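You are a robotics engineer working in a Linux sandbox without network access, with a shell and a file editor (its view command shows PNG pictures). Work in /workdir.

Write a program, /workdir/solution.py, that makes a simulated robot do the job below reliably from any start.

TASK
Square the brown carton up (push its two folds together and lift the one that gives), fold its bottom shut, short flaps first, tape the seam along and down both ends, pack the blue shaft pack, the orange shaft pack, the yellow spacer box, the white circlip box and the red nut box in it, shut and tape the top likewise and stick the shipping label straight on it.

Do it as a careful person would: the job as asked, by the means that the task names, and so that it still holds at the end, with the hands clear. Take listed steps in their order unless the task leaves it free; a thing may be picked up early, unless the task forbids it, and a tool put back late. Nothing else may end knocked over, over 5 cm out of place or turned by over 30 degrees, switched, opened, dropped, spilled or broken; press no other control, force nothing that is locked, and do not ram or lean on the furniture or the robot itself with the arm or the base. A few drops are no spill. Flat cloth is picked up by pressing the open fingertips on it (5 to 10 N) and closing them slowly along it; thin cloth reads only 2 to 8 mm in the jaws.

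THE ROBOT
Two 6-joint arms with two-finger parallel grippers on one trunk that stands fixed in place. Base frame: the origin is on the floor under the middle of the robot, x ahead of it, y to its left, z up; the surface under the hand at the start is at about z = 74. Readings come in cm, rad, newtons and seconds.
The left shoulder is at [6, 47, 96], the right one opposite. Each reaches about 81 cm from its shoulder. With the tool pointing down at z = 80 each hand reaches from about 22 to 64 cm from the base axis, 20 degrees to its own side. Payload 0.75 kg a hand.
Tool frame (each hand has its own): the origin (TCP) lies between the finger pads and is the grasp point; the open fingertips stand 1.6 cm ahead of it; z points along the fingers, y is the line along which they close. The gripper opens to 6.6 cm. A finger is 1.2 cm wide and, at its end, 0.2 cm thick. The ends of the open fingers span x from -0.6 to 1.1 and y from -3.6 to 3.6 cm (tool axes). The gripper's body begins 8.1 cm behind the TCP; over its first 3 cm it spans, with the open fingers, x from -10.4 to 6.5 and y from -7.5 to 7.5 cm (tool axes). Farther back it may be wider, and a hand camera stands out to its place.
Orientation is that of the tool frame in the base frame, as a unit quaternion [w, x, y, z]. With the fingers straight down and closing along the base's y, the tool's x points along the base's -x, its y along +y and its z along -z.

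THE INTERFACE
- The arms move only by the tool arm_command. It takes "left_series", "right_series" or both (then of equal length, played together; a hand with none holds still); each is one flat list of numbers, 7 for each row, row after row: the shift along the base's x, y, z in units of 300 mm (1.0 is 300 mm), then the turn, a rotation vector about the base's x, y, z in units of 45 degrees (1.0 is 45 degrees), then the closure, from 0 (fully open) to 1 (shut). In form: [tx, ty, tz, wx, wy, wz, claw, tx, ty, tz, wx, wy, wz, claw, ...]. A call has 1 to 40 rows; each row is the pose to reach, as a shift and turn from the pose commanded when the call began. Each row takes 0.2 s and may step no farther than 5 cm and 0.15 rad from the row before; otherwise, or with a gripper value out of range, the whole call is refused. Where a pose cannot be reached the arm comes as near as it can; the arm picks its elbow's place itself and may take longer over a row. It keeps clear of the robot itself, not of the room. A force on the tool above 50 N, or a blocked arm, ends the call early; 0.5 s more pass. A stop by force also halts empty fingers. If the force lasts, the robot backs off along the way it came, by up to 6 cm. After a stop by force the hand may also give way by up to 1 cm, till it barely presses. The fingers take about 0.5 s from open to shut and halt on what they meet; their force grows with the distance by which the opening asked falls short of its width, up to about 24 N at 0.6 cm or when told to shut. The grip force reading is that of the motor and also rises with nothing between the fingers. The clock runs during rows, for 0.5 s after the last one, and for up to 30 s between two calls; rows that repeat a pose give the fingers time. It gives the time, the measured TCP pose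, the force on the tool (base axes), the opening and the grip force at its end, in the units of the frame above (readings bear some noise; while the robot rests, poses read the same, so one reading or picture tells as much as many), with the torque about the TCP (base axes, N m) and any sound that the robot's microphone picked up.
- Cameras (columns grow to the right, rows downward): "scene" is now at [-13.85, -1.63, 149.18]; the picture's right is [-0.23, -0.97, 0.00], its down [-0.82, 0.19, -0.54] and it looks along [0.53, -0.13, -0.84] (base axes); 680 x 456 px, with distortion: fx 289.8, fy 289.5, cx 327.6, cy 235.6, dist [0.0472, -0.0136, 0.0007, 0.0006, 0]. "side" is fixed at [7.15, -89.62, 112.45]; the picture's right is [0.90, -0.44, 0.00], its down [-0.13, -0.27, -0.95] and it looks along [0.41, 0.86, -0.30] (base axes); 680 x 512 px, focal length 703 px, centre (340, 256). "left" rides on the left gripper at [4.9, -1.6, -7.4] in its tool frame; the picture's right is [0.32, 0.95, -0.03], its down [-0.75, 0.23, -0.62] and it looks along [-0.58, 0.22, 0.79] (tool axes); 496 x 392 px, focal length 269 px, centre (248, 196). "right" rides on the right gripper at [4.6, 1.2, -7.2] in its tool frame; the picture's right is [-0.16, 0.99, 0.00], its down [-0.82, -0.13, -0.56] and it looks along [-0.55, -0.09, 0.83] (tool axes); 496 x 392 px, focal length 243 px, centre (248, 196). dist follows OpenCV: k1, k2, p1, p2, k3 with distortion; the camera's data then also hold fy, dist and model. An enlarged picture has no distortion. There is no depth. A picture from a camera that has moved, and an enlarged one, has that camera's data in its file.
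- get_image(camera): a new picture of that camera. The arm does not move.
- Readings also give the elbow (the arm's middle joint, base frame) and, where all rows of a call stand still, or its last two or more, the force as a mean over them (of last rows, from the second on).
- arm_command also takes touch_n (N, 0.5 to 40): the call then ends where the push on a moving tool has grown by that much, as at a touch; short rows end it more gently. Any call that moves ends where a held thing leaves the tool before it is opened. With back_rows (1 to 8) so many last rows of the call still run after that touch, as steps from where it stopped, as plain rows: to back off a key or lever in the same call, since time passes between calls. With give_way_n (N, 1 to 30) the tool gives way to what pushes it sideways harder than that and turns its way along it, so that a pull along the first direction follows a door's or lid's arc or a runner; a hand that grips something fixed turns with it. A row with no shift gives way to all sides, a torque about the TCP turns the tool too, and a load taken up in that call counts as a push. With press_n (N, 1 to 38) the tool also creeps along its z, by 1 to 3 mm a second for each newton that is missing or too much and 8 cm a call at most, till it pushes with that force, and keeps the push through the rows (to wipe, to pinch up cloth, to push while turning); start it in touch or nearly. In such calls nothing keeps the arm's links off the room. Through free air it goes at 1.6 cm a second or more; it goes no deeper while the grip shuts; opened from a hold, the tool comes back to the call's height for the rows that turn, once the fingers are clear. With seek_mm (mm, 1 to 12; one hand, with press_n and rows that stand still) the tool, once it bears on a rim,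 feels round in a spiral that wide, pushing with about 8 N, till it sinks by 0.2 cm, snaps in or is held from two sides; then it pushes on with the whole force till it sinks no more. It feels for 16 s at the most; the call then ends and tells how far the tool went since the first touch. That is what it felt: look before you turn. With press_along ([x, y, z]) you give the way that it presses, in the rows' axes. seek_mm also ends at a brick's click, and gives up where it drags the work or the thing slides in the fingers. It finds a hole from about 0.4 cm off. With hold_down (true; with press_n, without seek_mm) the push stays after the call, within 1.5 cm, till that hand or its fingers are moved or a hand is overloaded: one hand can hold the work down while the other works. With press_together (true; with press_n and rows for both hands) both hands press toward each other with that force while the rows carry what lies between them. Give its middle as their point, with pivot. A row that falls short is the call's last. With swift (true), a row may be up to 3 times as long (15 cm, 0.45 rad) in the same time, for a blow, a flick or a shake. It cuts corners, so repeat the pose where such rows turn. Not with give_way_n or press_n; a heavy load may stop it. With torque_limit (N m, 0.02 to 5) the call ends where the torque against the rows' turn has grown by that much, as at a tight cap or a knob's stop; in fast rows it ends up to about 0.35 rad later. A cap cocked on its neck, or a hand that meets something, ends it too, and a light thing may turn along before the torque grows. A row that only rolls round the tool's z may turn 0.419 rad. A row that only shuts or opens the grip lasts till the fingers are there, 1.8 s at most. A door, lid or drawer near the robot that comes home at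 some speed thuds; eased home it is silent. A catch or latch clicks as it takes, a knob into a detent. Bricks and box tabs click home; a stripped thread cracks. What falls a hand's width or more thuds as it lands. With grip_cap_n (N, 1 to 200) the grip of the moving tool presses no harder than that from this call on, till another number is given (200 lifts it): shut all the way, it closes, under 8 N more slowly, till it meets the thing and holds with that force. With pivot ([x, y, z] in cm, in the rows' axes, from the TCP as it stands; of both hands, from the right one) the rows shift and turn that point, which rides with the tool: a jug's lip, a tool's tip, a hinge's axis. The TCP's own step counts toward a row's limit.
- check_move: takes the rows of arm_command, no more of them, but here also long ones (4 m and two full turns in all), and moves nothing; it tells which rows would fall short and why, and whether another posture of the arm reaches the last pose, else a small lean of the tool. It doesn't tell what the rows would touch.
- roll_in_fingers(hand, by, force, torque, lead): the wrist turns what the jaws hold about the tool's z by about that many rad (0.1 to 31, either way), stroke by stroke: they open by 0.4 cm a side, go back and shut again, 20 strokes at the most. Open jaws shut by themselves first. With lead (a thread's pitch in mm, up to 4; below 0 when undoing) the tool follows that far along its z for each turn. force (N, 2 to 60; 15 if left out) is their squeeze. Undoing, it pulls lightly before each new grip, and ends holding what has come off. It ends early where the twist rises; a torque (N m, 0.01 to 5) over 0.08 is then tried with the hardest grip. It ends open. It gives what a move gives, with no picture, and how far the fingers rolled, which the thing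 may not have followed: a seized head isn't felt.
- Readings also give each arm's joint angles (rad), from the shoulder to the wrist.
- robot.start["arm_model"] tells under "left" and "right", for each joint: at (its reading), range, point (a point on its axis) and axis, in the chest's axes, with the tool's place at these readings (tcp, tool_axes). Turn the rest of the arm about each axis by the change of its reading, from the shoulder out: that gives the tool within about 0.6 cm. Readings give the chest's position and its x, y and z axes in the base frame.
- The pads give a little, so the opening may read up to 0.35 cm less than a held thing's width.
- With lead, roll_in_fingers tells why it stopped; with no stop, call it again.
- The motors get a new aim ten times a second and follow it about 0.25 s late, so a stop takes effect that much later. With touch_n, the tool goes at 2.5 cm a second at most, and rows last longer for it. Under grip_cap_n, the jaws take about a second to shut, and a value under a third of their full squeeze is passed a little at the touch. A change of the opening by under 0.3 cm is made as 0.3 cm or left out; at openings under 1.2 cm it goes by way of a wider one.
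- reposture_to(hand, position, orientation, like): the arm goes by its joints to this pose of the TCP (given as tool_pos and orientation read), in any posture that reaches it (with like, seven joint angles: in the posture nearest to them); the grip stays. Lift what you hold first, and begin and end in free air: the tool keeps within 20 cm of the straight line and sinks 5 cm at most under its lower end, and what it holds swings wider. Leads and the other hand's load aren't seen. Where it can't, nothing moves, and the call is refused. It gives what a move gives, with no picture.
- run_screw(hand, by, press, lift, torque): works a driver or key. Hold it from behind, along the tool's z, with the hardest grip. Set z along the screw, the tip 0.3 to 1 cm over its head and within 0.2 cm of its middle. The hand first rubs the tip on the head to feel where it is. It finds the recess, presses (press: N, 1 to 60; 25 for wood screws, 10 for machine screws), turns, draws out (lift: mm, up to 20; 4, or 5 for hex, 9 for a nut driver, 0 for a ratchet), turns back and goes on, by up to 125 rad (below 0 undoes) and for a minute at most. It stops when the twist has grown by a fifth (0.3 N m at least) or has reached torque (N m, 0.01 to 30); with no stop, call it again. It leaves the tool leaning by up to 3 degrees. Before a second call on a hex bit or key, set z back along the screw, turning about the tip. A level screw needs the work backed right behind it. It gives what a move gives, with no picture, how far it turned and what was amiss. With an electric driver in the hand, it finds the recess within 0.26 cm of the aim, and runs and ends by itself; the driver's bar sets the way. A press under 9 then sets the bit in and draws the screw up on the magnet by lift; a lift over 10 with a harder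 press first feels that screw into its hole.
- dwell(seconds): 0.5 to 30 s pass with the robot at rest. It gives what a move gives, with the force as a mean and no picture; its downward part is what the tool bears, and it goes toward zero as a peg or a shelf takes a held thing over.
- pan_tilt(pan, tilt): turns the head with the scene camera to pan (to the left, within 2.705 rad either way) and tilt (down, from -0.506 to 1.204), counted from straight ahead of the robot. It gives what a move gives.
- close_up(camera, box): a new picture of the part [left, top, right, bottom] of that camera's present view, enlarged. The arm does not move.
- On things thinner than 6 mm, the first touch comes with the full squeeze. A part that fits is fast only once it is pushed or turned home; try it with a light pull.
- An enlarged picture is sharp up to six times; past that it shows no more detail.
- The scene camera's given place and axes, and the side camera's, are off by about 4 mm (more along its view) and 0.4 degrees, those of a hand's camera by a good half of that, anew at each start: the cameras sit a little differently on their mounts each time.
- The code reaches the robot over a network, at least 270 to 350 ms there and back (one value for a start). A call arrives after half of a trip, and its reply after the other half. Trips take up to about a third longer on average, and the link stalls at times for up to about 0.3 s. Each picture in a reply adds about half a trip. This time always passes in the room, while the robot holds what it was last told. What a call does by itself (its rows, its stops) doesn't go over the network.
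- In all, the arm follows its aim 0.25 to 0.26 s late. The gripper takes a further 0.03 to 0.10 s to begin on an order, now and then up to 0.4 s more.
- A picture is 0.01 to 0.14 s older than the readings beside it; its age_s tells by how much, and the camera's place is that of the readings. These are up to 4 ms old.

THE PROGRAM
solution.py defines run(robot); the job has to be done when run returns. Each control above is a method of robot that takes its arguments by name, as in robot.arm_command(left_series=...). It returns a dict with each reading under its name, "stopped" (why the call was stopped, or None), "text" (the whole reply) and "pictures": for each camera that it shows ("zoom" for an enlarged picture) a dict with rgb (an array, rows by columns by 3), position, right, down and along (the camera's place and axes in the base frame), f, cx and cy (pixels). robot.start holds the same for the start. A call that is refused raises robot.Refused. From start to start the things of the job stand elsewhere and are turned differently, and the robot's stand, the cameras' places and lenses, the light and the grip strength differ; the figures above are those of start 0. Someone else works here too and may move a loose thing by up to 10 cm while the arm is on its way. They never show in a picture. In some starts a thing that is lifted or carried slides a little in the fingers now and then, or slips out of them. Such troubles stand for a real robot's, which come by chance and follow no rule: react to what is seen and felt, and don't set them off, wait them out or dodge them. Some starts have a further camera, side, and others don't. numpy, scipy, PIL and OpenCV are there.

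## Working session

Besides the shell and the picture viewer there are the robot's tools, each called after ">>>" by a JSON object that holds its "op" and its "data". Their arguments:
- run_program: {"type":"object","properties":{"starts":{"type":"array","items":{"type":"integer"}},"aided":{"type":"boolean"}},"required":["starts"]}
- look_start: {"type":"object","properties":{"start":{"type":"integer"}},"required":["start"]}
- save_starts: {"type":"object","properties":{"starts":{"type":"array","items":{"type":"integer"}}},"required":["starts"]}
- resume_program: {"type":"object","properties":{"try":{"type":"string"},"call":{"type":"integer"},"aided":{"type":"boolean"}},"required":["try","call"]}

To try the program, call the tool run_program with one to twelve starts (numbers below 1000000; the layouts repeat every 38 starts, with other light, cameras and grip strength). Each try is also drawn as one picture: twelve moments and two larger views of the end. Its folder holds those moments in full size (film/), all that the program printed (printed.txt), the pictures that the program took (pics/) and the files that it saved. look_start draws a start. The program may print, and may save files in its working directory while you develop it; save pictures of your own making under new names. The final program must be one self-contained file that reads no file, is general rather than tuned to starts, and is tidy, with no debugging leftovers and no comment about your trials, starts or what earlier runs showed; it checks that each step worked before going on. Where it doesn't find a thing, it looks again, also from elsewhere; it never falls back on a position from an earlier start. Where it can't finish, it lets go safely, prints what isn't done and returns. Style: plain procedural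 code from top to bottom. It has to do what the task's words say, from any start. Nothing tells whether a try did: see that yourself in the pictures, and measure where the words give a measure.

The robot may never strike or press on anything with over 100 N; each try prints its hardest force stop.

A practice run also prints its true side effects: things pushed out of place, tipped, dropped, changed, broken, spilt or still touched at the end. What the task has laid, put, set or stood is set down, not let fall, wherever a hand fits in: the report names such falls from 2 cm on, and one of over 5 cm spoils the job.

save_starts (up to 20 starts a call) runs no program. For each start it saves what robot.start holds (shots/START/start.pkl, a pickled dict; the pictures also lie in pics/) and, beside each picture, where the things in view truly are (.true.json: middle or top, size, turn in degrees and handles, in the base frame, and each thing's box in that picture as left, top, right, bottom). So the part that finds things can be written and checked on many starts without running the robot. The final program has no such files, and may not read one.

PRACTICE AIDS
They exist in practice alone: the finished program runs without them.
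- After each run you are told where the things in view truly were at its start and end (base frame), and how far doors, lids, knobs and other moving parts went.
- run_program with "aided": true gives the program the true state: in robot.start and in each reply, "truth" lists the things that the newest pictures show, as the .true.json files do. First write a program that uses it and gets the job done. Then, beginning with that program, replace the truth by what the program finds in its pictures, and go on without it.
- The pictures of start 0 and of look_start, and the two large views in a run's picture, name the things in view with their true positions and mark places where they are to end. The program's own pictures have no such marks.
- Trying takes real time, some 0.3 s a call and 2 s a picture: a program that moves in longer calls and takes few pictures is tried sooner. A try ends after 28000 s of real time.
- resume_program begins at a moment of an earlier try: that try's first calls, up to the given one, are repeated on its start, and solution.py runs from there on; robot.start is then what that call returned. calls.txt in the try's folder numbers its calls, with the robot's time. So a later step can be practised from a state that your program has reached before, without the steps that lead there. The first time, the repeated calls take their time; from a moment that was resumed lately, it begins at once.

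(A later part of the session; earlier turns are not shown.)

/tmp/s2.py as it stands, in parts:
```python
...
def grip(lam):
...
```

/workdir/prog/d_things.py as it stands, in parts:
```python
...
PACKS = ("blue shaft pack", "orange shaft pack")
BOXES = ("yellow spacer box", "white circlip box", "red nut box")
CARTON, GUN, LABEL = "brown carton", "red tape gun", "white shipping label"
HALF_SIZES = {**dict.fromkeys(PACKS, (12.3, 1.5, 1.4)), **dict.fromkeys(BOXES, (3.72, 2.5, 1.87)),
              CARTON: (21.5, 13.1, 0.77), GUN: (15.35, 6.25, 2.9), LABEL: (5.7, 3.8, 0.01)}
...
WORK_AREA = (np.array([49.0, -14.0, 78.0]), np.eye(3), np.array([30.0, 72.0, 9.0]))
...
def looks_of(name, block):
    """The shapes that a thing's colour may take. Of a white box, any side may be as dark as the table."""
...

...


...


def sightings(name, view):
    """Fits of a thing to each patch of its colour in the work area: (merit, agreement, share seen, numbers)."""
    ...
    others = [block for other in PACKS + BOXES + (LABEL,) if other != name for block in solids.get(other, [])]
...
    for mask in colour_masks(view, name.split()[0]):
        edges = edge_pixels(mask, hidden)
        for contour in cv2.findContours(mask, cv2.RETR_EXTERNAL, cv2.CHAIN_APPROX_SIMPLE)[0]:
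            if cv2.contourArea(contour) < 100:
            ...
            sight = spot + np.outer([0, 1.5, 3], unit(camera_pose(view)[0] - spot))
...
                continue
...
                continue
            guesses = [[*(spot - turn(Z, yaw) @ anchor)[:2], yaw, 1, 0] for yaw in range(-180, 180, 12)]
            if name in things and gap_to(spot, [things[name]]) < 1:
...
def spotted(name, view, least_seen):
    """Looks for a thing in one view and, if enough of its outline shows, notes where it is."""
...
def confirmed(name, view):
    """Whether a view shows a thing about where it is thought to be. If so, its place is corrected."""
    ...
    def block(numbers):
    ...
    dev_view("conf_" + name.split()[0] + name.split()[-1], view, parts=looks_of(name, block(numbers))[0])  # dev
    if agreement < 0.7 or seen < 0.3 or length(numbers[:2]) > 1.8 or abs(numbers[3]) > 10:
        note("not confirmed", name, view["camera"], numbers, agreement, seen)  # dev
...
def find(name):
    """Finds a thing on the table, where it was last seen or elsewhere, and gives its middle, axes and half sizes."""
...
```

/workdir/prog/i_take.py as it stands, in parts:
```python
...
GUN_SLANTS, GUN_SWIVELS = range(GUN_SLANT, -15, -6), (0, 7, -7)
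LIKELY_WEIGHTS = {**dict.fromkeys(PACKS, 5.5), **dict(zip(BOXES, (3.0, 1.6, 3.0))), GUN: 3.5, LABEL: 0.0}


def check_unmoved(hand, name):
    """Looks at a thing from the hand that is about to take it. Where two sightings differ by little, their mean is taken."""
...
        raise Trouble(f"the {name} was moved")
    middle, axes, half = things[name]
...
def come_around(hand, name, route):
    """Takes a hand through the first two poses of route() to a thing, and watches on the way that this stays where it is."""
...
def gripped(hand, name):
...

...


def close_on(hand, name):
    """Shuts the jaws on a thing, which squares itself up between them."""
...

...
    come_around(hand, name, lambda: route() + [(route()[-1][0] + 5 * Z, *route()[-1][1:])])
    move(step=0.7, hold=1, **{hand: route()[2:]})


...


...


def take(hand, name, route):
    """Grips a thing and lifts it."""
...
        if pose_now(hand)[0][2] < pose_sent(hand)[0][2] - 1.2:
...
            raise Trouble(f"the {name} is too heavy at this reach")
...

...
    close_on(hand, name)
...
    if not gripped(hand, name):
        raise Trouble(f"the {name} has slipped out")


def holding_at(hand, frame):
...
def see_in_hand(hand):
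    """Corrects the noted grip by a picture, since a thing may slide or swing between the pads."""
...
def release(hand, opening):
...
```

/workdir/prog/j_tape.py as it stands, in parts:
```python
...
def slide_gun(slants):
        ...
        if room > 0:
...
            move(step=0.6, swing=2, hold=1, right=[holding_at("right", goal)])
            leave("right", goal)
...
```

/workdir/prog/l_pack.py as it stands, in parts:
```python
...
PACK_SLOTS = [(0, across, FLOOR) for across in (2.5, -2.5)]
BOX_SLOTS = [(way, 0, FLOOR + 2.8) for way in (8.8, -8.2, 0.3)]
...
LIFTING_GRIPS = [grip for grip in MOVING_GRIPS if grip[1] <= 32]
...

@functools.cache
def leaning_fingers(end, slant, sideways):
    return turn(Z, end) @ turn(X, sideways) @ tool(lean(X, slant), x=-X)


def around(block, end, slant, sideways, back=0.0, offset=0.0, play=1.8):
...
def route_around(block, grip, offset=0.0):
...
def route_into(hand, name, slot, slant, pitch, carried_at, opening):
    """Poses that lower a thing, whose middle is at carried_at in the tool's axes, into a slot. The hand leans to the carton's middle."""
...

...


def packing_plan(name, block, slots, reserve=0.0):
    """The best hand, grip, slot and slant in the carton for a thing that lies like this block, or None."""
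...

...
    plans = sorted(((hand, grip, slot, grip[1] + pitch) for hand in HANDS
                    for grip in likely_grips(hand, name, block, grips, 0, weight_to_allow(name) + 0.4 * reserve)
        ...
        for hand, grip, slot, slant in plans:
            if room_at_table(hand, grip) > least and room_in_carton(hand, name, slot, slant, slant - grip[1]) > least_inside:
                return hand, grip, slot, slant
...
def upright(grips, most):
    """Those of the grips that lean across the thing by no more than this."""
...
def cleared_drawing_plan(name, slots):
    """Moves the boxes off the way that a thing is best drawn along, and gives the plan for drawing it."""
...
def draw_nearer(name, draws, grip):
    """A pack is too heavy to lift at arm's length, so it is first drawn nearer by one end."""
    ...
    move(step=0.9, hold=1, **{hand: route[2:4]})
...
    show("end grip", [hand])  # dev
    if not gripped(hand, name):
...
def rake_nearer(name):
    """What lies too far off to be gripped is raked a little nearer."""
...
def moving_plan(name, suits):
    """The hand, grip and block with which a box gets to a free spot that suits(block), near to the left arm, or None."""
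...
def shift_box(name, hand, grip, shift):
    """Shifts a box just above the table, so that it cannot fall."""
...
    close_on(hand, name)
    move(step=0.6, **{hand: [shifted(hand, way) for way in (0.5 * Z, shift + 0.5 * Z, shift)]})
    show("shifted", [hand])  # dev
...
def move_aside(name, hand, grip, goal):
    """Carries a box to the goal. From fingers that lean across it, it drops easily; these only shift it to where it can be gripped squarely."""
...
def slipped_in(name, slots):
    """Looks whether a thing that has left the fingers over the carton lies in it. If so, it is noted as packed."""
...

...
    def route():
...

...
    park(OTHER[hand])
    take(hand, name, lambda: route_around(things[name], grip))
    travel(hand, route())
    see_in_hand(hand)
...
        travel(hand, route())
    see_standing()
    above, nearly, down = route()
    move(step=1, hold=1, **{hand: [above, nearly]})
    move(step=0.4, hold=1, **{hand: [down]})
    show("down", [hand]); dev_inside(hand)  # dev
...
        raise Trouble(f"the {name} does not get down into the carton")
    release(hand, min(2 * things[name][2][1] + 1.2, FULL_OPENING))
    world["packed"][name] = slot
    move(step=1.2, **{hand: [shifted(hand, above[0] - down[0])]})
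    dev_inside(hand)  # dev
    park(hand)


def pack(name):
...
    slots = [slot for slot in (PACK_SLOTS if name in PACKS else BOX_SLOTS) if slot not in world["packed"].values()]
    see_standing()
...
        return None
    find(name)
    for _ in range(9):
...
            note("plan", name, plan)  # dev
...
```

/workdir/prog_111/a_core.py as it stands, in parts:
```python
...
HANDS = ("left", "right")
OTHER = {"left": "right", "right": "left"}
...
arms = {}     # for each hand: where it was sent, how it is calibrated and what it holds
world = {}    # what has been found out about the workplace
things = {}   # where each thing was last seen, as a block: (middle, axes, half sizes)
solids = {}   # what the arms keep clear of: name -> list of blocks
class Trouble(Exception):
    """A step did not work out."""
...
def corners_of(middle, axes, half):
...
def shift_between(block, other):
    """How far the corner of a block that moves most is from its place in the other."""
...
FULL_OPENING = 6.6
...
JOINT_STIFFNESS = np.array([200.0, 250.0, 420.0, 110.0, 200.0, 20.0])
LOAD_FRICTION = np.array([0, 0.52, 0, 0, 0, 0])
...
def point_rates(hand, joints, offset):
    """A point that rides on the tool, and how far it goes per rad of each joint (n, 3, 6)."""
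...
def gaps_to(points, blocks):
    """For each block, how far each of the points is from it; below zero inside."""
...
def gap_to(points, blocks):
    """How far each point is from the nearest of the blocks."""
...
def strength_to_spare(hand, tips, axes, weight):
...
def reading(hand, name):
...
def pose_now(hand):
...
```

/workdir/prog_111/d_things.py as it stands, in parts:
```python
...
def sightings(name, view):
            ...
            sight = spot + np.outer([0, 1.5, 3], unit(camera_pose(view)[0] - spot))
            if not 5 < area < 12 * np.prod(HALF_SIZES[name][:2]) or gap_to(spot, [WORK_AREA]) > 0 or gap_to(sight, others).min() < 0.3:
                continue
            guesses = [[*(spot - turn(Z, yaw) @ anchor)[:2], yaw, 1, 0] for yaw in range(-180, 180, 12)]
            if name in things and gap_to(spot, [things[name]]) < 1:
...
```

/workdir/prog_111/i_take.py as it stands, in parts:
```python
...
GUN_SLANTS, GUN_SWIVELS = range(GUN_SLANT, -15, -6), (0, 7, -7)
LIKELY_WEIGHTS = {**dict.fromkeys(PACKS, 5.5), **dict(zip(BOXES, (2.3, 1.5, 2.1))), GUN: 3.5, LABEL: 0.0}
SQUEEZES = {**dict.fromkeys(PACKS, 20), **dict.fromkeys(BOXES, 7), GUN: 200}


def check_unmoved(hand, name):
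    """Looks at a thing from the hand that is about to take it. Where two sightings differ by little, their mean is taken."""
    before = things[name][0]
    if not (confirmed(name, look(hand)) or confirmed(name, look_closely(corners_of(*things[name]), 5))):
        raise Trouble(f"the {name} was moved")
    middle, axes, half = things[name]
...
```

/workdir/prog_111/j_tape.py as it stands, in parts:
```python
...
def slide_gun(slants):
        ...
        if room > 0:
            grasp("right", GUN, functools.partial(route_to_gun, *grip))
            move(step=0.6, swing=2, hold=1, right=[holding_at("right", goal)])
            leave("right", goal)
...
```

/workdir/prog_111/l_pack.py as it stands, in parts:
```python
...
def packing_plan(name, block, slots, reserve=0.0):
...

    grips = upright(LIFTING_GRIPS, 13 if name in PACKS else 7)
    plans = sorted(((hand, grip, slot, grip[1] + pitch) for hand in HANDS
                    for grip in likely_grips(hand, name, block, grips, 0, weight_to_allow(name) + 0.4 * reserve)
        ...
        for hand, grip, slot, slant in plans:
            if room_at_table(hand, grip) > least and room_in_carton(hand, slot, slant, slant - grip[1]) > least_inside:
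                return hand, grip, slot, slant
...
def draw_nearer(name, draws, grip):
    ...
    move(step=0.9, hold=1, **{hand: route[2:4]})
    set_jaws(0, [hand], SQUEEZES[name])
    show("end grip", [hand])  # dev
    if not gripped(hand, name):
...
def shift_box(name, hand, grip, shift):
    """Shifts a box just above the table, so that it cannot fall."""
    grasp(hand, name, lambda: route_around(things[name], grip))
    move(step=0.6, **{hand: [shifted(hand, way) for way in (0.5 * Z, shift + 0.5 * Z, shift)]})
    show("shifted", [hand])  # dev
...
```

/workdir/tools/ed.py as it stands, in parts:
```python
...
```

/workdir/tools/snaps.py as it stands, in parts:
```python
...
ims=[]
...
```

```bash
cd /workdir && python3 - <<'EOF'
import glob,re,numpy as np
D={}
for f in glob.glob('runs/1[01]*/log.txt'):
    k=None
    for l in open(f):
        m=re.match(r'\d+ grip \w+ \w+ (box|pack|gun)',l)
        if m: k=m.group(1)
        m=re.match(r'\d+ lifted . p .*? dp \[(.*?)\]',l)
        if m and k: D.setdefault(k,[]).append(float(m.group(1).split()[2]))
for k in D: print(k,len(D[k]),sorted(D[k])[:8])
EOF
python3 - <<'EOF'
exec(open('/workdir/tools/ed.py').read())
sub('i', '''(2.3, 1.5, 2.1))), GUN: 3.5, LABEL: 0.0}
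SQUEEZES = {**dict.fromkeys(PACKS, 20), **dict.fromkeys(BOXES, 7), GUN: 200}
''', '''(3.0, 1.6, 3.0))), GUN: 3.5, LABEL: 0.0}
''',
'''    before = things[name][0]
    if not (confirmed(name, look(hand)) or confirmed(name, look_closely(corners_of(*things[name]), 5))):
        raise''', '''    before, view = things[name][0], look(hand)
    if not (confirmed(name, view) or confirmed(name, look_closely(corners_of(*things[name]), 5))):
        spotted(name, view, 0.8)
        raise''',
'''def close_on(hand, name):''', '''def squeeze(hand, name):
    """Shuts the jaws as hard as a thing needs it. The grip for a heavy box would dent a light one."""
    set_jaws(0, [hand], float(np.clip(3.3 * world["weights"][name], 8, 17)) if name in BOXES else 20 if name in PACKS else 200)


def close_on(hand, name):''',
'''    set_jaws(0, [hand], SQUEEZES[name])
''', '''    squeeze(hand, name)
''')
redef('i','grasp','''
def reach_round(hand, name, route):
    """Brings the open jaws round a thing. route() gives the poses that lead there, from where the thing was last seen."""
    come_around(hand, name, lambda: route() + [(route()[-1][0] + 5 * Z, *route()[-1][1:])])
    move(step=0.7, hold=1, **{hand: route()[2:]})


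def rise(hand, up):
    """Raises a hand slowly and gives the height at which it comes to rest."""
    move(step=0.5, hold=2, **{hand: [shifted(hand, up * Z)]})
    return reading(hand, "tool_pos")[2]


def weigh(hand, name, sag):
    """Notes a box as heavier, and grips it harder, if the hand has come to rest lower with it than without it."""
    levers = point_rates(hand, arms[hand]["joints"][None], np.zeros(3))[1][0, 2]
    give = (levers ** 2 * (1 + LOAD_FRICTION) / JOINT_STIFFNESS).sum() / 100
    arms[hand]["weight"] = world["weights"][name] = arms[hand]["weight"] + np.clip(0.75 * sag / give, 0, 0.75 * LIKELY_WEIGHTS[name])
    note("weighed", name, sag / give, world["weights"][name])  # dev
    squeeze(hand, name)
''')
redef('i','take','''
def take(hand, name, route):
    """Grips a thing and lifts it."""
    def lift(up):
        height = rise(hand, up)
        show("trial" if up == 2 else "lifted", [hand])  # dev
        if pose_now(hand)[0][2] < pose_sent(hand)[0][2] - 1.2:
            spare = strength_to_spare(hand, *pose_now(hand), arms[hand]["weight"])
            world["weights"][name] += 0.8 + np.clip(spare / 7, 0, 0.8 if name in PACKS else 2)
            move(step=0.5, **{hand: [on_table]})
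            raise Trouble(f"the {name} is too heavy at this reach")
        return height

    reach_round(hand, name, route)
    heights_when_empty = [rise(hand, up) for up in (2, -2) if name in BOXES]
    close_on(hand, name)
    on_table, height = pose_sent(hand), lift(2)
    if name in BOXES:
        weigh(hand, name, heights_when_empty[0] - height)
    lift(8 if name == GUN else 3)
    if not gripped(hand, name):
        raise Trouble(f"the {name} has slipped out")
''')
sub('j','''            grasp("right", GUN, functools.partial(route_to_gun, *grip))
''','''            reach_round("right", GUN, functools.partial(route_to_gun, *grip))
            close_on("right", GUN)
''')
sub('l','''    set_jaws(0, [hand], SQUEEZES[name])
''','''    squeeze(hand, name)
''','''    grasp(hand, name, lambda: route_around(things[name], grip))
''','''    reach_round(hand, name, lambda: route_around(things[name], grip))
    close_on(hand, name)
''',
'''def packing_plan(name, block, slots, reserve=0.0):''','''def room_to_lower(hand, name, slot, slant, pitch):
    return room_along(hand, route_into(hand, name, slot, slant, pitch, -0.8 * Z, 2 * things[name][2][1] + 1), ("table", *HANDS))


def packing_plan(name, block, slots, reserve=0.0):''',
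'''    @functools.cache
    def room_in_carton(hand, slot, slant, pitch):
        return room_along(hand, route_into(hand, name, slot, slant, pitch, -0.8 * Z, 2 * block[2][1] + 1), ("table", *HANDS))

''','',
'''    grips = upright(LIFTING_GRIPS, 13 if name in PACKS else 7)
''','''    grips, room_in_carton = upright(LIFTING_GRIPS, 13 if name in PACKS else 7), functools.cache(room_to_lower)
''','room_in_carton(hand, slot, slant, slant - grip[1])','room_in_carton(hand, name, slot, slant, slant - grip[1])')
s=open('/workdir/prog/l_pack.py').read()
s=s[:s.index('def pack(name):')]+'''def put_in(name, slots, hand, grip, slot, slant):
    """Carries a thing into its slot. If it swings in the jaws on the way, it goes to the free slot where it comes down flattest."""
    def route():
        return route_into(hand, name, slot, slant, slant - held_at, arms[hand]["weight point"], 0)

    ways_in = [way for way in itertools.product(slots, range(-32, 49, 4)) if room_to_lower(hand, name, *way, 0) > 0.2] + [(slot, slant)]
    held_at = grip[1]
    park(OTHER[hand])
    take(hand, name, lambda: route_around(things[name], grip))
    travel(hand, route())
    see_in_hand(hand)
    held_at = np.degrees(np.arctan2(*-arms[hand]["grip"][1][2, ::2]))
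    if abs(held_at - grip[1]) > 12:
        slot, slant = min(ways_in, key=lambda way: abs(way[1] - held_at))
        note("SWUNG", held_at, slot, slant)  # dev
        travel(hand, route())
    see_standing()
    above, nearly, down = route()
    move(step=1, hold=1, **{hand: [above, nearly]})
    move(step=0.4, hold=1, **{hand: [down]})
    show("down", [hand]); dev_inside(hand)  # dev
    if pose_now(hand)[0][2] > down[0][2] + (1.4 if name in PACKS else 0.9) or not gripped(hand, name):
        raise Trouble(f"the {name} does not get down into the carton")
    release(hand, min(2 * things[name][2][1] + 1.2, FULL_OPENING))
    world["packed"][name] = slot
    move(step=1.2, **{hand: [shifted(hand, above[0] - down[0])]})
    dev_inside(hand)  # dev
    park(hand)


def pack(name):
    """Puts a pack or box into the carton, after bringing it to where a hand can lift it."""
    slots = [slot for slot in (PACK_SLOTS if name in PACKS else BOX_SLOTS) if slot not in world["packed"].values()]
    see_standing()
    if name in world["packed"] or slipped_in(name, slots):
        return None
    find(name)
    for _ in range(9):
        if plan := packing_plan(name, things[name], slots):
            note("plan", name, plan)  # dev
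            return put_in(name, slots, *plan)
        if name in BOXES and (detour := moving_plan(name, lambda block: packing_plan(name, block, slots))):
            move_aside(name, *detour)
        elif drawing := cleared_drawing_plan(name, slots):
            draw_nearer(name, *drawing)
        else:
            rake_nearer(name)
    raise Trouble(f"no hand can bring the {name} to the carton")
'''
open('/workdir/prog/l_pack.py','w').write(s)
sub('d','''            if not 5 < area < 12 * np.prod(HALF_SIZES[name][:2]) or gap_to(spot, [WORK_AREA]) > 0 or gap_to(sight, others).min() < 0.3:
                continue
''','''            if not 5 < area < 12 * np.prod(HALF_SIZES[name][:2]) or not may_be_at(name, spot) or gap_to(sight, others).min() < 0.3:
                continue
            if "white" in name and share_around(contour, brown, hidden) > 0.55:   # a label on one of the leaflet's cartons
                continue
''','''    for mask in colour_masks(view, name.split()[0]):
        edges = edge_pixels(mask, hidden)
''','''    brown = colour_masks(view, "brown")[0]
    for mask in colour_masks(view, name.split()[0]):
        edges = edge_pixels(mask, hidden)
''','''def sightings(name, view):''','''def may_be_at(name, spot):
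    """Whether a spot is in the work area, on the table, and not far from where the thing was."""
    areas = [WORK_AREA, world.get("table top", WORK_AREA)]
    return gaps_to(spot, areas).max() <= 0 and (name not in things or gap_to(spot, [things[name]]) < 30)


def share_around(contour, mask, hidden):
    """How much of a narrow band round a patch belongs to the mask."""
    patch = cv2.drawContours(np.zeros_like(mask), [contour], -1, 1, -1)
    band = cv2.dilate(patch, np.ones((11, 11), np.uint8)) > cv2.dilate(patch, np.ones((5, 5), np.uint8))
    return mask[band & ~hidden].sum() / (band.sum() + 1)


def sightings(name, view):''')
EOF
grep -n 'grasp\|SQUEEZES\|def take\|def rise' tools/*.py | head; sed -n '/^def find_table/,/^def note_table/p' prog/e_calibrate.py
```

```text
box 222 [-0.97, -0.85, -0.84, -0.71, -0.62, -0.61, -0.55, -0.51]
gun 79 [-0.37, -0.32, -0.31, -0.3, -0.29, -0.29, -0.28, -0.26]
pack 85 [-3.21, -0.5, -0.43, -0.42, -0.41, -0.4, -0.37, -0.37]
def find_table():
    """Finds the green mat, and with it the table's edges and two places for the carton that both hands reach."""
    def shape(numbers):
        return [corners_of(np.array([*numbers[:2], world["table"] + MAT]), turn(Z, numbers[2]), [24, 15, 0])]

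    middle, axes, _ = things[CARTON]
    guesses = [np.add([*middle[:2], yaw_of(axes[:, 0])], shift) for shift in itertools.product((-4, 0, 4), range(-6, 7, 3), range(-20, 21, 5))]
    view = look_closely(corners_of(*things[CARTON]), 10)
    hidden = hidden_part(view, as_parts([block for name in things for block in solids[name]]))
    (x, y, yaw), agreement, _ = best_fit(view, "green", hidden, shape, guesses, [3, 3, 10])
    dev_view("mat", view, parts=shape([x, y, yaw])); note("mat", x, y, yaw, agreement, _)  # dev
    if agreement < 0.5:
        raise Trouble("the mat is not to be found")
    note_table(np.array([x, y, world["table"]]), turn(Z, yaw))


def note_table(mat_middle, axes):
```

```bash
cd /workdir && python3 - <<'EOF'
exec(open('/workdir/tools/ed.py').read())
sub('l','''    travel(hand, route())
    see_in_hand(hand)
''','''    try:
        travel(hand, route())
    except Trouble:
        if name in PACKS and gripped(hand, name):   # the arm could not raise it
            world["weights"][name] += 0.8
        raise
    see_in_hand(hand)
''')
sub('d','agreement < 0.7 or seen < 0.3 or','agreement < 0.7 or seen < (0.2 if agreement > 0.9 else 0.3) or')
EOF
cat > /tmp/m.py <<'EOF'
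def job(r):
    wake_up(r); survey()
    print({n.split()[-1]+n[0]: round(float(gap_to(np.vstack(looks_of(n,things[n])[0][:1]).mean(0),[world['table top']])),0) for n in things})
EOF
python3 tools/dry3.py /tmp/m.py all | grep -v ok | python3 -c "
import sys
R=[eval(l) for l in sys.stdin]
print({k:max(r[k] for r in R if k in r) for k in R[0]})"; awk '$1>=488' runs/111_start26/log.txt | grep -v -E 'carton|spotted (red|white|yellow)|strength' | cut -c1-190 | head -70; python3 tools/snaps.py 111_start26/state_488 111_start26/state_559 111_start26/state_657
```

```text
{'packb': -24.0, 'packo': -23.0, 'boxy': -5.0, 'boxw': -4.0, 'boxr': -4.0, 'cartonb': -12.0, 'labelw': -9.0, 'gunr': -5.0}
488 CKPT packing the orange shaft pack t 1136.70 cpu 73.02
490 spotted orange shaft pack scene 1.00 0.65 [66.31 17.37 75.53] -0.20 err [-0.18  0.05 -0.17] -0.20
490 search 41 2
493 aside red nut box left (0 0 0) [33.36 30.1  76.08] [31.   34.   76.08] 120.00
499 grip red nut box l p [32.81 30.12 75.09] dp [-0.21  0.06 -0.19] dR [ 0.4  0.3 -0.5] F [ 0.2 -0.4  1.1] w 5.12
500 trial l p [32.74 30.1  77.18] dp [-0.28  0.05 -0.09] dR [ 0.4  0.5 -0.5] F [-2.4  0.9 -9.7] w 5.12
501 lifted l p [32.96 30.04 80.2 ] dp [-0.06 -0.01 -0.08] dR [ 0.4 -0.  -0.6] F [ -0.8   0.9 -10. ] w 5.12
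509 aside white circlip box left (0 0 26) [30.14 20.04 76.03] [42.   30.   76.03] 120.00
509 SHIFT [7.79 4.5  0.  ]
516 grip white circlip box l p [30.51 19.56 76.09] dp [ 0.35 -0.27  0.39] dR [-0.5 -0.9  0.3] F [-5.5  6.8 11.2] w 6.0
517 shifted l p [38.21 24.13 76.06] dp [ 0.26 -0.19  0.35] dR [-0.4 -0.3  0.1] F [-6.3  3.   7.9] w 6.0
530 grip white circlip box l p [38.04 24.88 74.89] dp [-0.16  0.18 -0.34] dR [ 0.2 -0.1 -0.1] F [-2.6  1.   2.9] w 4.97
531 trial l p [38.11 24.87 77.27] dp [-0.09  0.17  0.04] dR [ 0.3 -0.1 -0.4] F [ 2.2 -0.8 -6.5] w 4.97
532 lifted l p [38.3  24.71 80.24] dp [0.1  0.01 0.01] dR [ 0.1 -0.2 -0.5] F [-1.   0.2 -7.2] w 4.97
540 search 12 failed
540 search 12 failed
540 search 69 failed
543 aside red nut box left (0 0 0) [31.18 34.15 76.07] [48.   38.   76.07] 120.00
549 grip red nut box l p [30.71 34.23 75.19] dp [-0.14  0.1  -0.08] dR [ 0.3  0.1 -0.2] F [-2.1  1.6  6.2] w 5.12
550 trial l p [30.7  34.19 77.14] dp [-0.14  0.07 -0.13] dR [0.4 0.5 0. ] F [ -2.3   1.3 -10.3] w 5.12
551 lifted l p [30.84 34.04 80.09] dp [-0.01 -0.09 -0.18] dR [ 0.1  0.4 -0.1] F [-1.7  0.4 -9.8] w 5.12
559 search 12 failed
559 search 12 failed
559 search 76 failed
559 rake orange shaft pack None
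559 TROUBLE the orange shaft pack is out of reach (pack:2507 rake_nearer:2360)
559 CKPT trouble t 1308.90 cpu 87.28
571 spotted orange shaft pack scene 1.00 0.65 [66.29 17.37 75.53] -0.20 err [-0.2   0.05 -0.17] -0.20
571 search 41 2
574 search 12 failed
574 search 12 failed
574 search 232 4
574 draw orange shaft pack left -10.82 pLL (0 12 0)
576 spotted orange shaft pack left 0.96 0.80 [66.12 16.95 75.53] -0.40 err [-0.37 -0.37 -0.17] -0.40
578 not confirmed orange shaft pack left [0. 0. 0. 0.] 0.00 0.00
578 NEAR orange shaft pack
580 spotted orange shaft pack left 0.96 0.90 [66.04 16.97 75.53] -0.30 err [-0.45 -0.35 -0.17] -0.30
583 end grip l p [55.7  16.96 74.9 ] dp [ 0.16 -0.16  0.1 ] dR [-0.2 -0.4  0.2] F [-14.    6.9   6.2] w 2.92
585 drawn l p [53.43 10.86 76.18] dp [0.04 0.04 0.16] dR [-0.1 -0.1  0. ] F [-15.2  14.4   1. ] w 2.92
588 expected [63.58 13.69 75.53] 15.73
589 not confirmed orange shaft pack left [0. 0. 0. 0.] 0.00 0.00
591 not spotted orange shaft pack scene
591 spotted orange shaft pack scene 1.00 0.49 [63.75 13.65 75.53] 16.10 err [-0.14 -0.07 -0.27] 0.10
591 search 164 failed
591 search 78 2
594 search 164 failed
594 search 78 2
594 draw orange shaft pack left -7.38 pRR (0 12 -9)
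596 spotted orange shaft pack left 0.96 0.82 [63.78 13.35 75.53] 16.00 err [-0.11 -0.37 -0.27] 0.00
598 not confirmed orange shaft pack left [0. 0. 0. 0.] 0.00 0.00
598 NEAR orange shaft pack
600 spotted orange shaft pack left 0.96 0.82 [63.76 13.35 75.53] 16.10 err [-0.13 -0.37 -0.27] 0.10
603 end grip l p [57.21 11.38 74.86] dp [ 0.31  0.08 -0.15] dR [-0.  -0.2  0. ] F [-15.8  11.9   2.6] w 3.08
605 drawn l p [53.17 15.75 76.08] dp [-0.05 -0.08  0.04] dR [-0.2 -0.   0. ] F [13.2 -9.1 -6.1] w 2.98
608 expected [60.4  15.98 75.53] 0.07
609 spotted orange shaft pack left 0.93 0.82 [60.33 15.51 75.53] -0.70 err [-0.06 -0.32 -0.17] 0.30
609 search 11 1
612 search 99 2
612 draw orange shaft pack left -7.38 ppR (0 24 -34)
614 spotted orange shaft pack left 0.97 0.84 [60.17 15.4  75.53] -0.60 err [-0.22 -0.42 -0.17] 0.40
616 spotted orange shaft pack left 1.00 0.85 [60.09 15.44 75.53] -0.60 err [-0.3  -0.38 -0.17] 0.40
617 ! (stopped in row 6 (left hand): the held thing left the tool; the commanded pose is now the measured one)
618 ! (stopped in row 1 (left hand): the held thing left the tool; the commanded pose is now the measured one)
620 end grip l p [52.99 15.17 75.92] dp [-0.03 -0.17  0.27] dR [-0.7  0.1  0.2] F [ 1.  -3.3  8.2] w 3.65
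622 drawn l p [47.2  18.08 76.77] dp [-0.04 -0.04  0.09] dR [-0.2 -0.3 -0.1] F [ 5.3 -4.4 -5.5] w 3.08
625 expected [54.39 17.23 75.53] -8.61
626 spotted orange shaft pack left 0.99 0.63 [54.19 15.87 75.53] -8.40 err [-0.7  -0.45 -0.17] 0.60
626 search 10 1
629 search 10 1
629 draw orange shaft pack left -10.82 pppppppRR (180 12 31)
```

View /workdir/v/a.png

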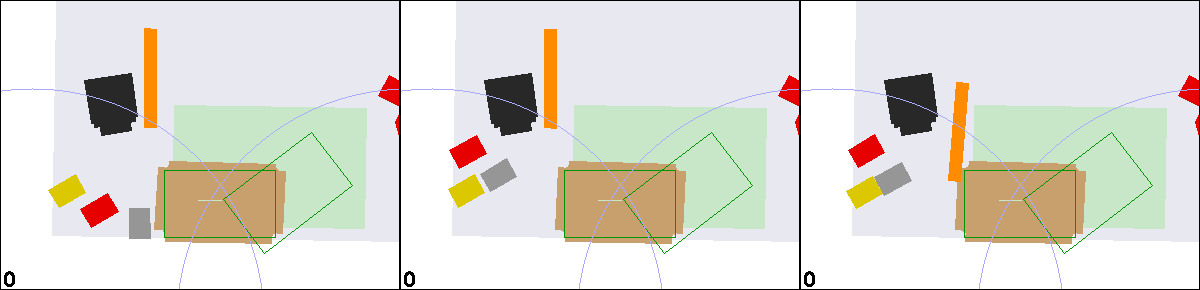

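```bash
cd /workdir && cat prog/g_carry.py prog/k_flip.py; cat tools/w.py tools/p.py
```

```text
# ------------------------------------------------------------------ carrying the carton

def standing_frame(x, y, yaw):
    """Middle and axes of the standing carton: on its open flaps or, once it is turned over, on its bottom."""
    return np.array([x, y, world["table"] + MAT + (HINGE_HEIGHTS[0] + FLAP if world["lower flaps"] == OPEN else CARTON_HALF[2])]), turn(Z, yaw)


def note_standing(place):
    things[CARTON] = (*standing_frame(*place), CARTON_HALF)
    solids[CARTON] = carton_blocks(*standing_frame(*place), world["upper flaps"], world["lower flaps"])


@contextlib.contextmanager
def carton_imagined(blocks):
    """For planning ahead, takes the carton to be these blocks."""
    present, solids[CARTON] = solids[CARTON], blocks
    yield
    solids[CARTON] = present


def see_standing(*likely_flaps, spread=12.0, least=0.57):
    """Looks at the standing carton; gives its middle, u and w, and notes the angles of its upper flaps."""
    middle, axes, _ = things[CARTON]
    numbers = fit_carton(lambda n: carton_blocks(*standing_frame(*n[:3]), np.minimum(n[4:], 92), world["lower flaps"], n[3]),
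                         [np.array([*middle[:2], yaw_of(axes[:, 0]), 90, *flaps]) for flaps in likely_flaps or [world["upper flaps"]]],
                         [2, 2, 8, 3 if world["lower flaps"] == OPEN else 0.5] + [spread] * 4, least)
    things[CARTON] = middle, axes, _ = (*standing_frame(*numbers[:3]), CARTON_HALF)
    world["upper flaps"] = np.minimum(numbers[4:], 90)
    return middle, axes[:, 0], axes[:, 1]


def see_shut():
    return see_standing(SHUT, spread=0.01, least=0.67)


def come_to_carton(plan, see=see_standing):
    """Takes hands to the start of the routes that plan() gives as {hand: poses}; anew if the carton was moved meanwhile."""
    for _ in range(4):
        routes, (middle, axes, half) = plan(), things[CARTON]
        for hand in routes:
            travel(hand, routes[hand])
        if axes[2, 2] > 0.5:
            see()
        else:
            see_lying(middle - HALF_LENGTH * axes[:, 0], axes[:, 0], [90])
        if shift_between(things[CARTON], (middle, axes, half)) < 0.8:
            return routes
    raise Trouble("the carton does not keep still")


def along(routes, first, last, **how):
    """Moves the hands along a stretch of {hand: poses}."""
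    move(**how, **{hand: poses[first:last] for hand, poses in routes.items()})


def on_short_flap(hand, middle, axes, pitch, splay, back=0.0, opening=0.0):
    """The pose in which a hand pinches the upper short flap on its side, clear of the far flap."""
    flap = turn(Y, -SIDE[hand] * splay)
    fingers = flap @ turn(X, -pitch) @ tool(-Z, x=-Y)
    tip = [-SIDE[hand] * END, np.interp(pitch, [0, 25, 37, 49], [0, 3, 1.8, 0]), HINGE_HEIGHTS[1]] + 4.9 * flap[:, 2]
    return middle + axes @ (tip + back * fingers[:, 2] / fingers[2, 2]), axes @ fingers, opening


def carrying_route(hand, carton, goal, pitch, splay):
    """Poses that come at a short flap, lift the carton, stand it at the goal and leave it."""
    (middle, axes), lift = carton[:2], 0.5 if world["packed"] else 1.5
    start, tilt = np.array([*middle[:2], yaw_of(axes[:, 0])]), 90 * (axes[2, 2] < 0.5)
    frames = [(middle + lift * Z, axes)]
    for t in np.linspace(0.1, 1, 10):
        place, level = standing_frame(*(start + t * (goal - start)))
        c, s = cos_sin(tilt * (1 - t))
        frames.append((place + (lift + CARTON_HALF[1] * s + (HINGE_HEIGHTS[0] + FLAP) * (c - 1)) * Z, level @ turn(X, tilt * (1 - t))))
    return ([on_short_flap(hand, middle, axes, pitch, splay, back, 5.8) for back in (4.6, 0)]
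            + [on_short_flap(hand, *frame, pitch, splay) for frame in frames + [standing_frame(*goal)]]
            + [on_short_flap(hand, *standing_frame(*goal), angle, splay, back, 4.5) for angle, back in ((pitch, 0), (min(pitch, -10), 5.5))])


def flap_grips():
    """Pitches and splays to pinch a short flap at, the easiest first."""
    best_pitch = 25 if things[CARTON][1][2, 2] < 0.5 else -5
    return sorted(itertools.product(range(-29, 50, 6), (10, 16, 4)), key=lambda grip: abs(grip[0] - best_pitch) + 3 * abs(grip[1] - 10))


def reaches_flap(hand, carton):
    """Whether a hand could do its part in standing up a carton that lies with this middle and these axes."""
    return most_room(hand, flap_grips(), functools.partial(carrying_route, hand, carton, world["packing place"]), AT_WORK, -1)[0] > -9


def carry_by_flaps(goal):
    """Takes the lying or standing carton by its short flaps and stands it at the goal (x, y, yaw)."""
    def route_of(hand):
        route = functools.partial(carrying_route, hand, things[CARTON], goal)
        return route(*roomiest(hand, flap_grips(), route, AT_WORK))

    routes = come_to_carton(lambda: {hand: route_of(hand) for hand in HANDS})
    along(routes, 1, 2)
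    set_jaws(0, HANDS)
    show("pinch")  # dev
    if min(reading(hand, "width") for hand in HANDS) < 0.12:
        along({hand: poses[1::-1] for hand, poses in routes.items()}, 0, None)
        raise Trouble("a flap is not in the jaws")
    along(routes, 2, 3, step=0.4, push=dict.fromkeys(HANDS, (7 if world["packed"] else 0) * Z))
    along(routes, 3, -3, step=1.5, swing=5)
    show("carried"); look("scene"); angles()  # dev
    along(routes, -3, -2, step=0.4, push=dict.fromkeys(HANDS, 0 * Z))
    along(routes, -2, -1, hold=2)
    along(routes, -1, None)
    note_standing(goal)
    see_standing()


def swing_end_nearer(hand):
    """Turns one end of the lying carton toward the robot by its flap. This is pinched low, or the fingers would catch the flap above."""
    def swung(angle):
        (middle, axes, _), swing = things[CARTON], turn(Z, SIDE[hand] * angle)
        return middle + 5 * SIDE[hand] * (axes - swing @ axes)[:, 0] - 2.5 * Z, swing @ axes

    def route(pitch):
        return [on_short_flap(hand, *swung(angle), pitch, 0, back, opening) for angle, back, opening
                in ((0, 4.6, 5.8), (0, 0, 5.8), (7, 0, 0), (14, 0, 0), (14, 0, 4.5), (14, 4.6, 4.5))]

    routes = come_to_carton(lambda: {hand: route(*roomiest(hand, zip((25, 31, 19, 37, 43, 49)), route, AT_WORK))})
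    along(routes, 1, 2)
    set_jaws(0, [hand])
    along(routes, 2, 4, step=0.6, swing=3)
    set_jaws(4.5, [hand])
    look("scene"); angles("swung")  # dev
    along(routes, 5, None)
    middle, axes = swung(14)
    see_lying(middle - HALF_LENGTH * axes[:, 0], axes[:, 0], [90])


def stand_up():
    """Stands the lying carton on its top. If a hand does not reach its flap, the other one first turns the carton toward it."""
    for hand in HANDS * 3:
        if not reaches_flap(hand, things[CARTON]):
            note("SWING", OTHER[hand])  # dev
            swing_end_nearer(OTHER[hand])
    carry_by_flaps(world["packing place"])
# ------------------------------------------------------------------ turning the carton over

def on_end_wall(hand, frame, height, twist, tilt, out=0.0, up=0.0):
    """The pose in which both pads of a hand bear on the end wall on its side."""
    half_turn = turn(Z, 180 * (hand == "left"))
    tip = [CARTON_HALF[0] + 0.6 * abs(cos_sin(tilt)[1]) + out, 0, height]
    return in_frame((frame[0] + up * Z, frame[1] @ half_turn), tip, turn(X, twist) @ tool(lean(-X, 90 - tilt), x=Z), FULL_OPENING)


def squeezing_route(hand, goal, way, twist, tilt):
    """Poses that come at an end wall, carry the carton to the goal and leave it. With a way of 1 or -1 they roll it over."""
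    middle, axes, _ = things[CARTON]
    start, height = np.array([*middle[:2], yaw_of(axes[:, 0])]), -1.5 if way else 2.5
    poses = [on_end_wall(hand, (middle, axes), height, twist, tilt, out, up) for out, up in ((2.5, 6), (2, 0), (0, 0))]
    for t, lift in [(t, 2.5 if way else 0.8) for t in np.linspace(0, 1, 19)] + [(1, 0)]:
        (place, level), (c, s) = standing_frame(*(start + t * (goal - start))), cos_sin(180 * t * abs(way))
        rolled = level @ turn(X, 180 * t * way)
        above_mat = (place[2] - world["table"] - MAT + height) * c if c > 0 else (height - CARTON_HALF[2]) * c
        frame = place * FLAT + (world["table"] + MAT + min(above_mat + lift + 20 * s, 21)) * Z - height * rolled[:, 2], rolled
        poses.append(on_end_wall(hand, frame, height, twist, tilt * c))
    return poses + [on_end_wall(hand, frame, height, twist, tilt * c, out, up) for out, up in ((2.5, 0.3), (3, 7))]


def carry_by_ends(goal, way=0):
    """Takes the standing carton between both hands and stands it at the goal; with a way of 1 or -1, the other way up."""
    grips = sorted(itertools.product(range(-180, 180, 10), (17, -17)), key=lambda grip: -grip[1] * cos_sin(grip[0])[0])

    def route_of(hand):
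        return squeezing_route(hand, goal, way, *roomiest(hand, grips, lambda *grip: squeezing_route(hand, goal, way, *grip), AT_WORK))

    def squeeze(yaw):
        return {hand: 18 * SIDE[hand] * heading(yaw) for hand in HANDS}

    routes = come_to_carton(lambda: {hand: route_of(hand) for hand in HANDS})
    along(routes, 1, 2)
    along(routes, 2, 3, step=0.5)
    exert(**squeeze(yaw_of(things[CARTON][1][:, 0])))
    show("squeeze")  # dev
    along(routes, 3, 4, step=0.6)
    along(routes, 4, -3, step=1.5, swing=5, push=squeeze(goal[2]))
    show("carried"); look("scene"); angles()  # dev
    along(routes, -3, -2, step=0.4, hold=1)
    exert(left=0 * Z, right=0 * Z)
    along(routes, -2, None, step=1.2)
    if way:
        world.update({"lower flaps": SHUT, "upper flaps": OPEN})
    note_standing(goal)
    see_standing()
def note(*a):
    if a[0]=='roomiest':
        r=[x for x in a[1:] if isinstance(x,float)]
        if min(r)<float(os.environ.get('R',0)): print(DEV.get('stage','')[:12],*map(_f,a[1:]))
    if V and re.search(V,str(a[0])): print(*map(_f,a))
def dev_steps(steps):
    for n in PACKS: world['weights'][n]=float(os.environ.get('S',5.5))
    return [s for s in steps if not (os.environ.get('NP') and 'packing the' in s[0])]
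def dev_trouble(t): raise t
job=run
# packing only, from st/N.pkl, with noise
exec(open('/workdir/tools/w.py').read())
rng=np.random.default_rng(int(os.environ.get('SEED',0))); last={}
_n=note
def note(*a):
    if a[0]=='draw': last.update(hand=a[2],grip=a[5]); print(a[1][0].upper(),a[2][0],'%+d'%a[3],a[4],*a[5][1:])
    elif a[0]=='search' and (a[1]>500 or a[2]=='failed'): print('s',*a[1:])
    elif a[0]=='aside': print('a')
    elif a[0]=='expected':
        n=last['name']; m,R,h=things[n]; away=R[:,1]*np.sign(R[:,1]@(m-shoulder(last['hand'])))
        note_place(n,(m+away*abs(last['grip'][2])**2/2500+rng.normal(0,0.2,3)*FLAT,turn(Z,rng.normal(0,1))@R,h))
    elif V: _n(*a)
def job(r):
    load(f'/workdir/st/{Rb.s}.pkl'); link['robot']=r; d=rng.normal(0,0.4,3)*FLAT+0.3*X
    if os.environ.get('SWAP'): a,b=(things[n] for n in PACKS); note_place(PACKS[0],b); note_place(PACKS[1],a)
    for n in PACKS: world['weights'][n]=float(os.environ.get('S',5.5))
    for n in PACKS+(LABEL,GUN): m,R,h=things[n]; note_place(n,(m+d,R,h))
    for n in PACKS+BOXES*(not os.environ.get('NB')): last['name']=n; pack(n)
```

```bash
cd /workdir && grep -n 'carton_imagined' prog/*.py && python3 - <<'EOF'
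exec(open('/workdir/tools/ed.py').read())
sub('k','''    def squeeze(yaw):''','''    def pushes(yaw):''','exert(**squeeze(','exert(**pushes(','push=squeeze(','push=pushes(')
redef('g','carton_imagined','''
def carton_imagined(place, upper, lower):
    """For planning ahead, takes the carton to stand at this place with these flaps."""
    present = things[CARTON], solids[CARTON], world["upper flaps"], world["lower flaps"]
    world.update({"upper flaps": upper, "lower flaps": lower})
    note_standing(place)
    yield
    things[CARTON], solids[CARTON], world["upper flaps"], world["lower flaps"] = present


def stands_at(place):
    return shift_between(things[CARTON], (*standing_frame(*place), CARTON_HALF)) < 4
''')
sub('g','(7 if world["packed"] else 0) * Z','1.4 * len(world["packed"]) * Z')
EOF
grep -n -B12 -A6 'carton_imagined' prog/f_square.py
```

```text
prog/g_carry.py:14:def carton_imagined(blocks):
prog/j_tape.py:66:        with carton_imagined(carton_blocks(*standing_frame(*world["taping place"]), SHUT, world["lower flaps"])):
prog/l_pack.py:341:    with carton_imagined(carton_blocks([x, y, world["table"] + CARTON_HALF[2]], turn(Z, yaw), SPREAD, SHUT)):
```

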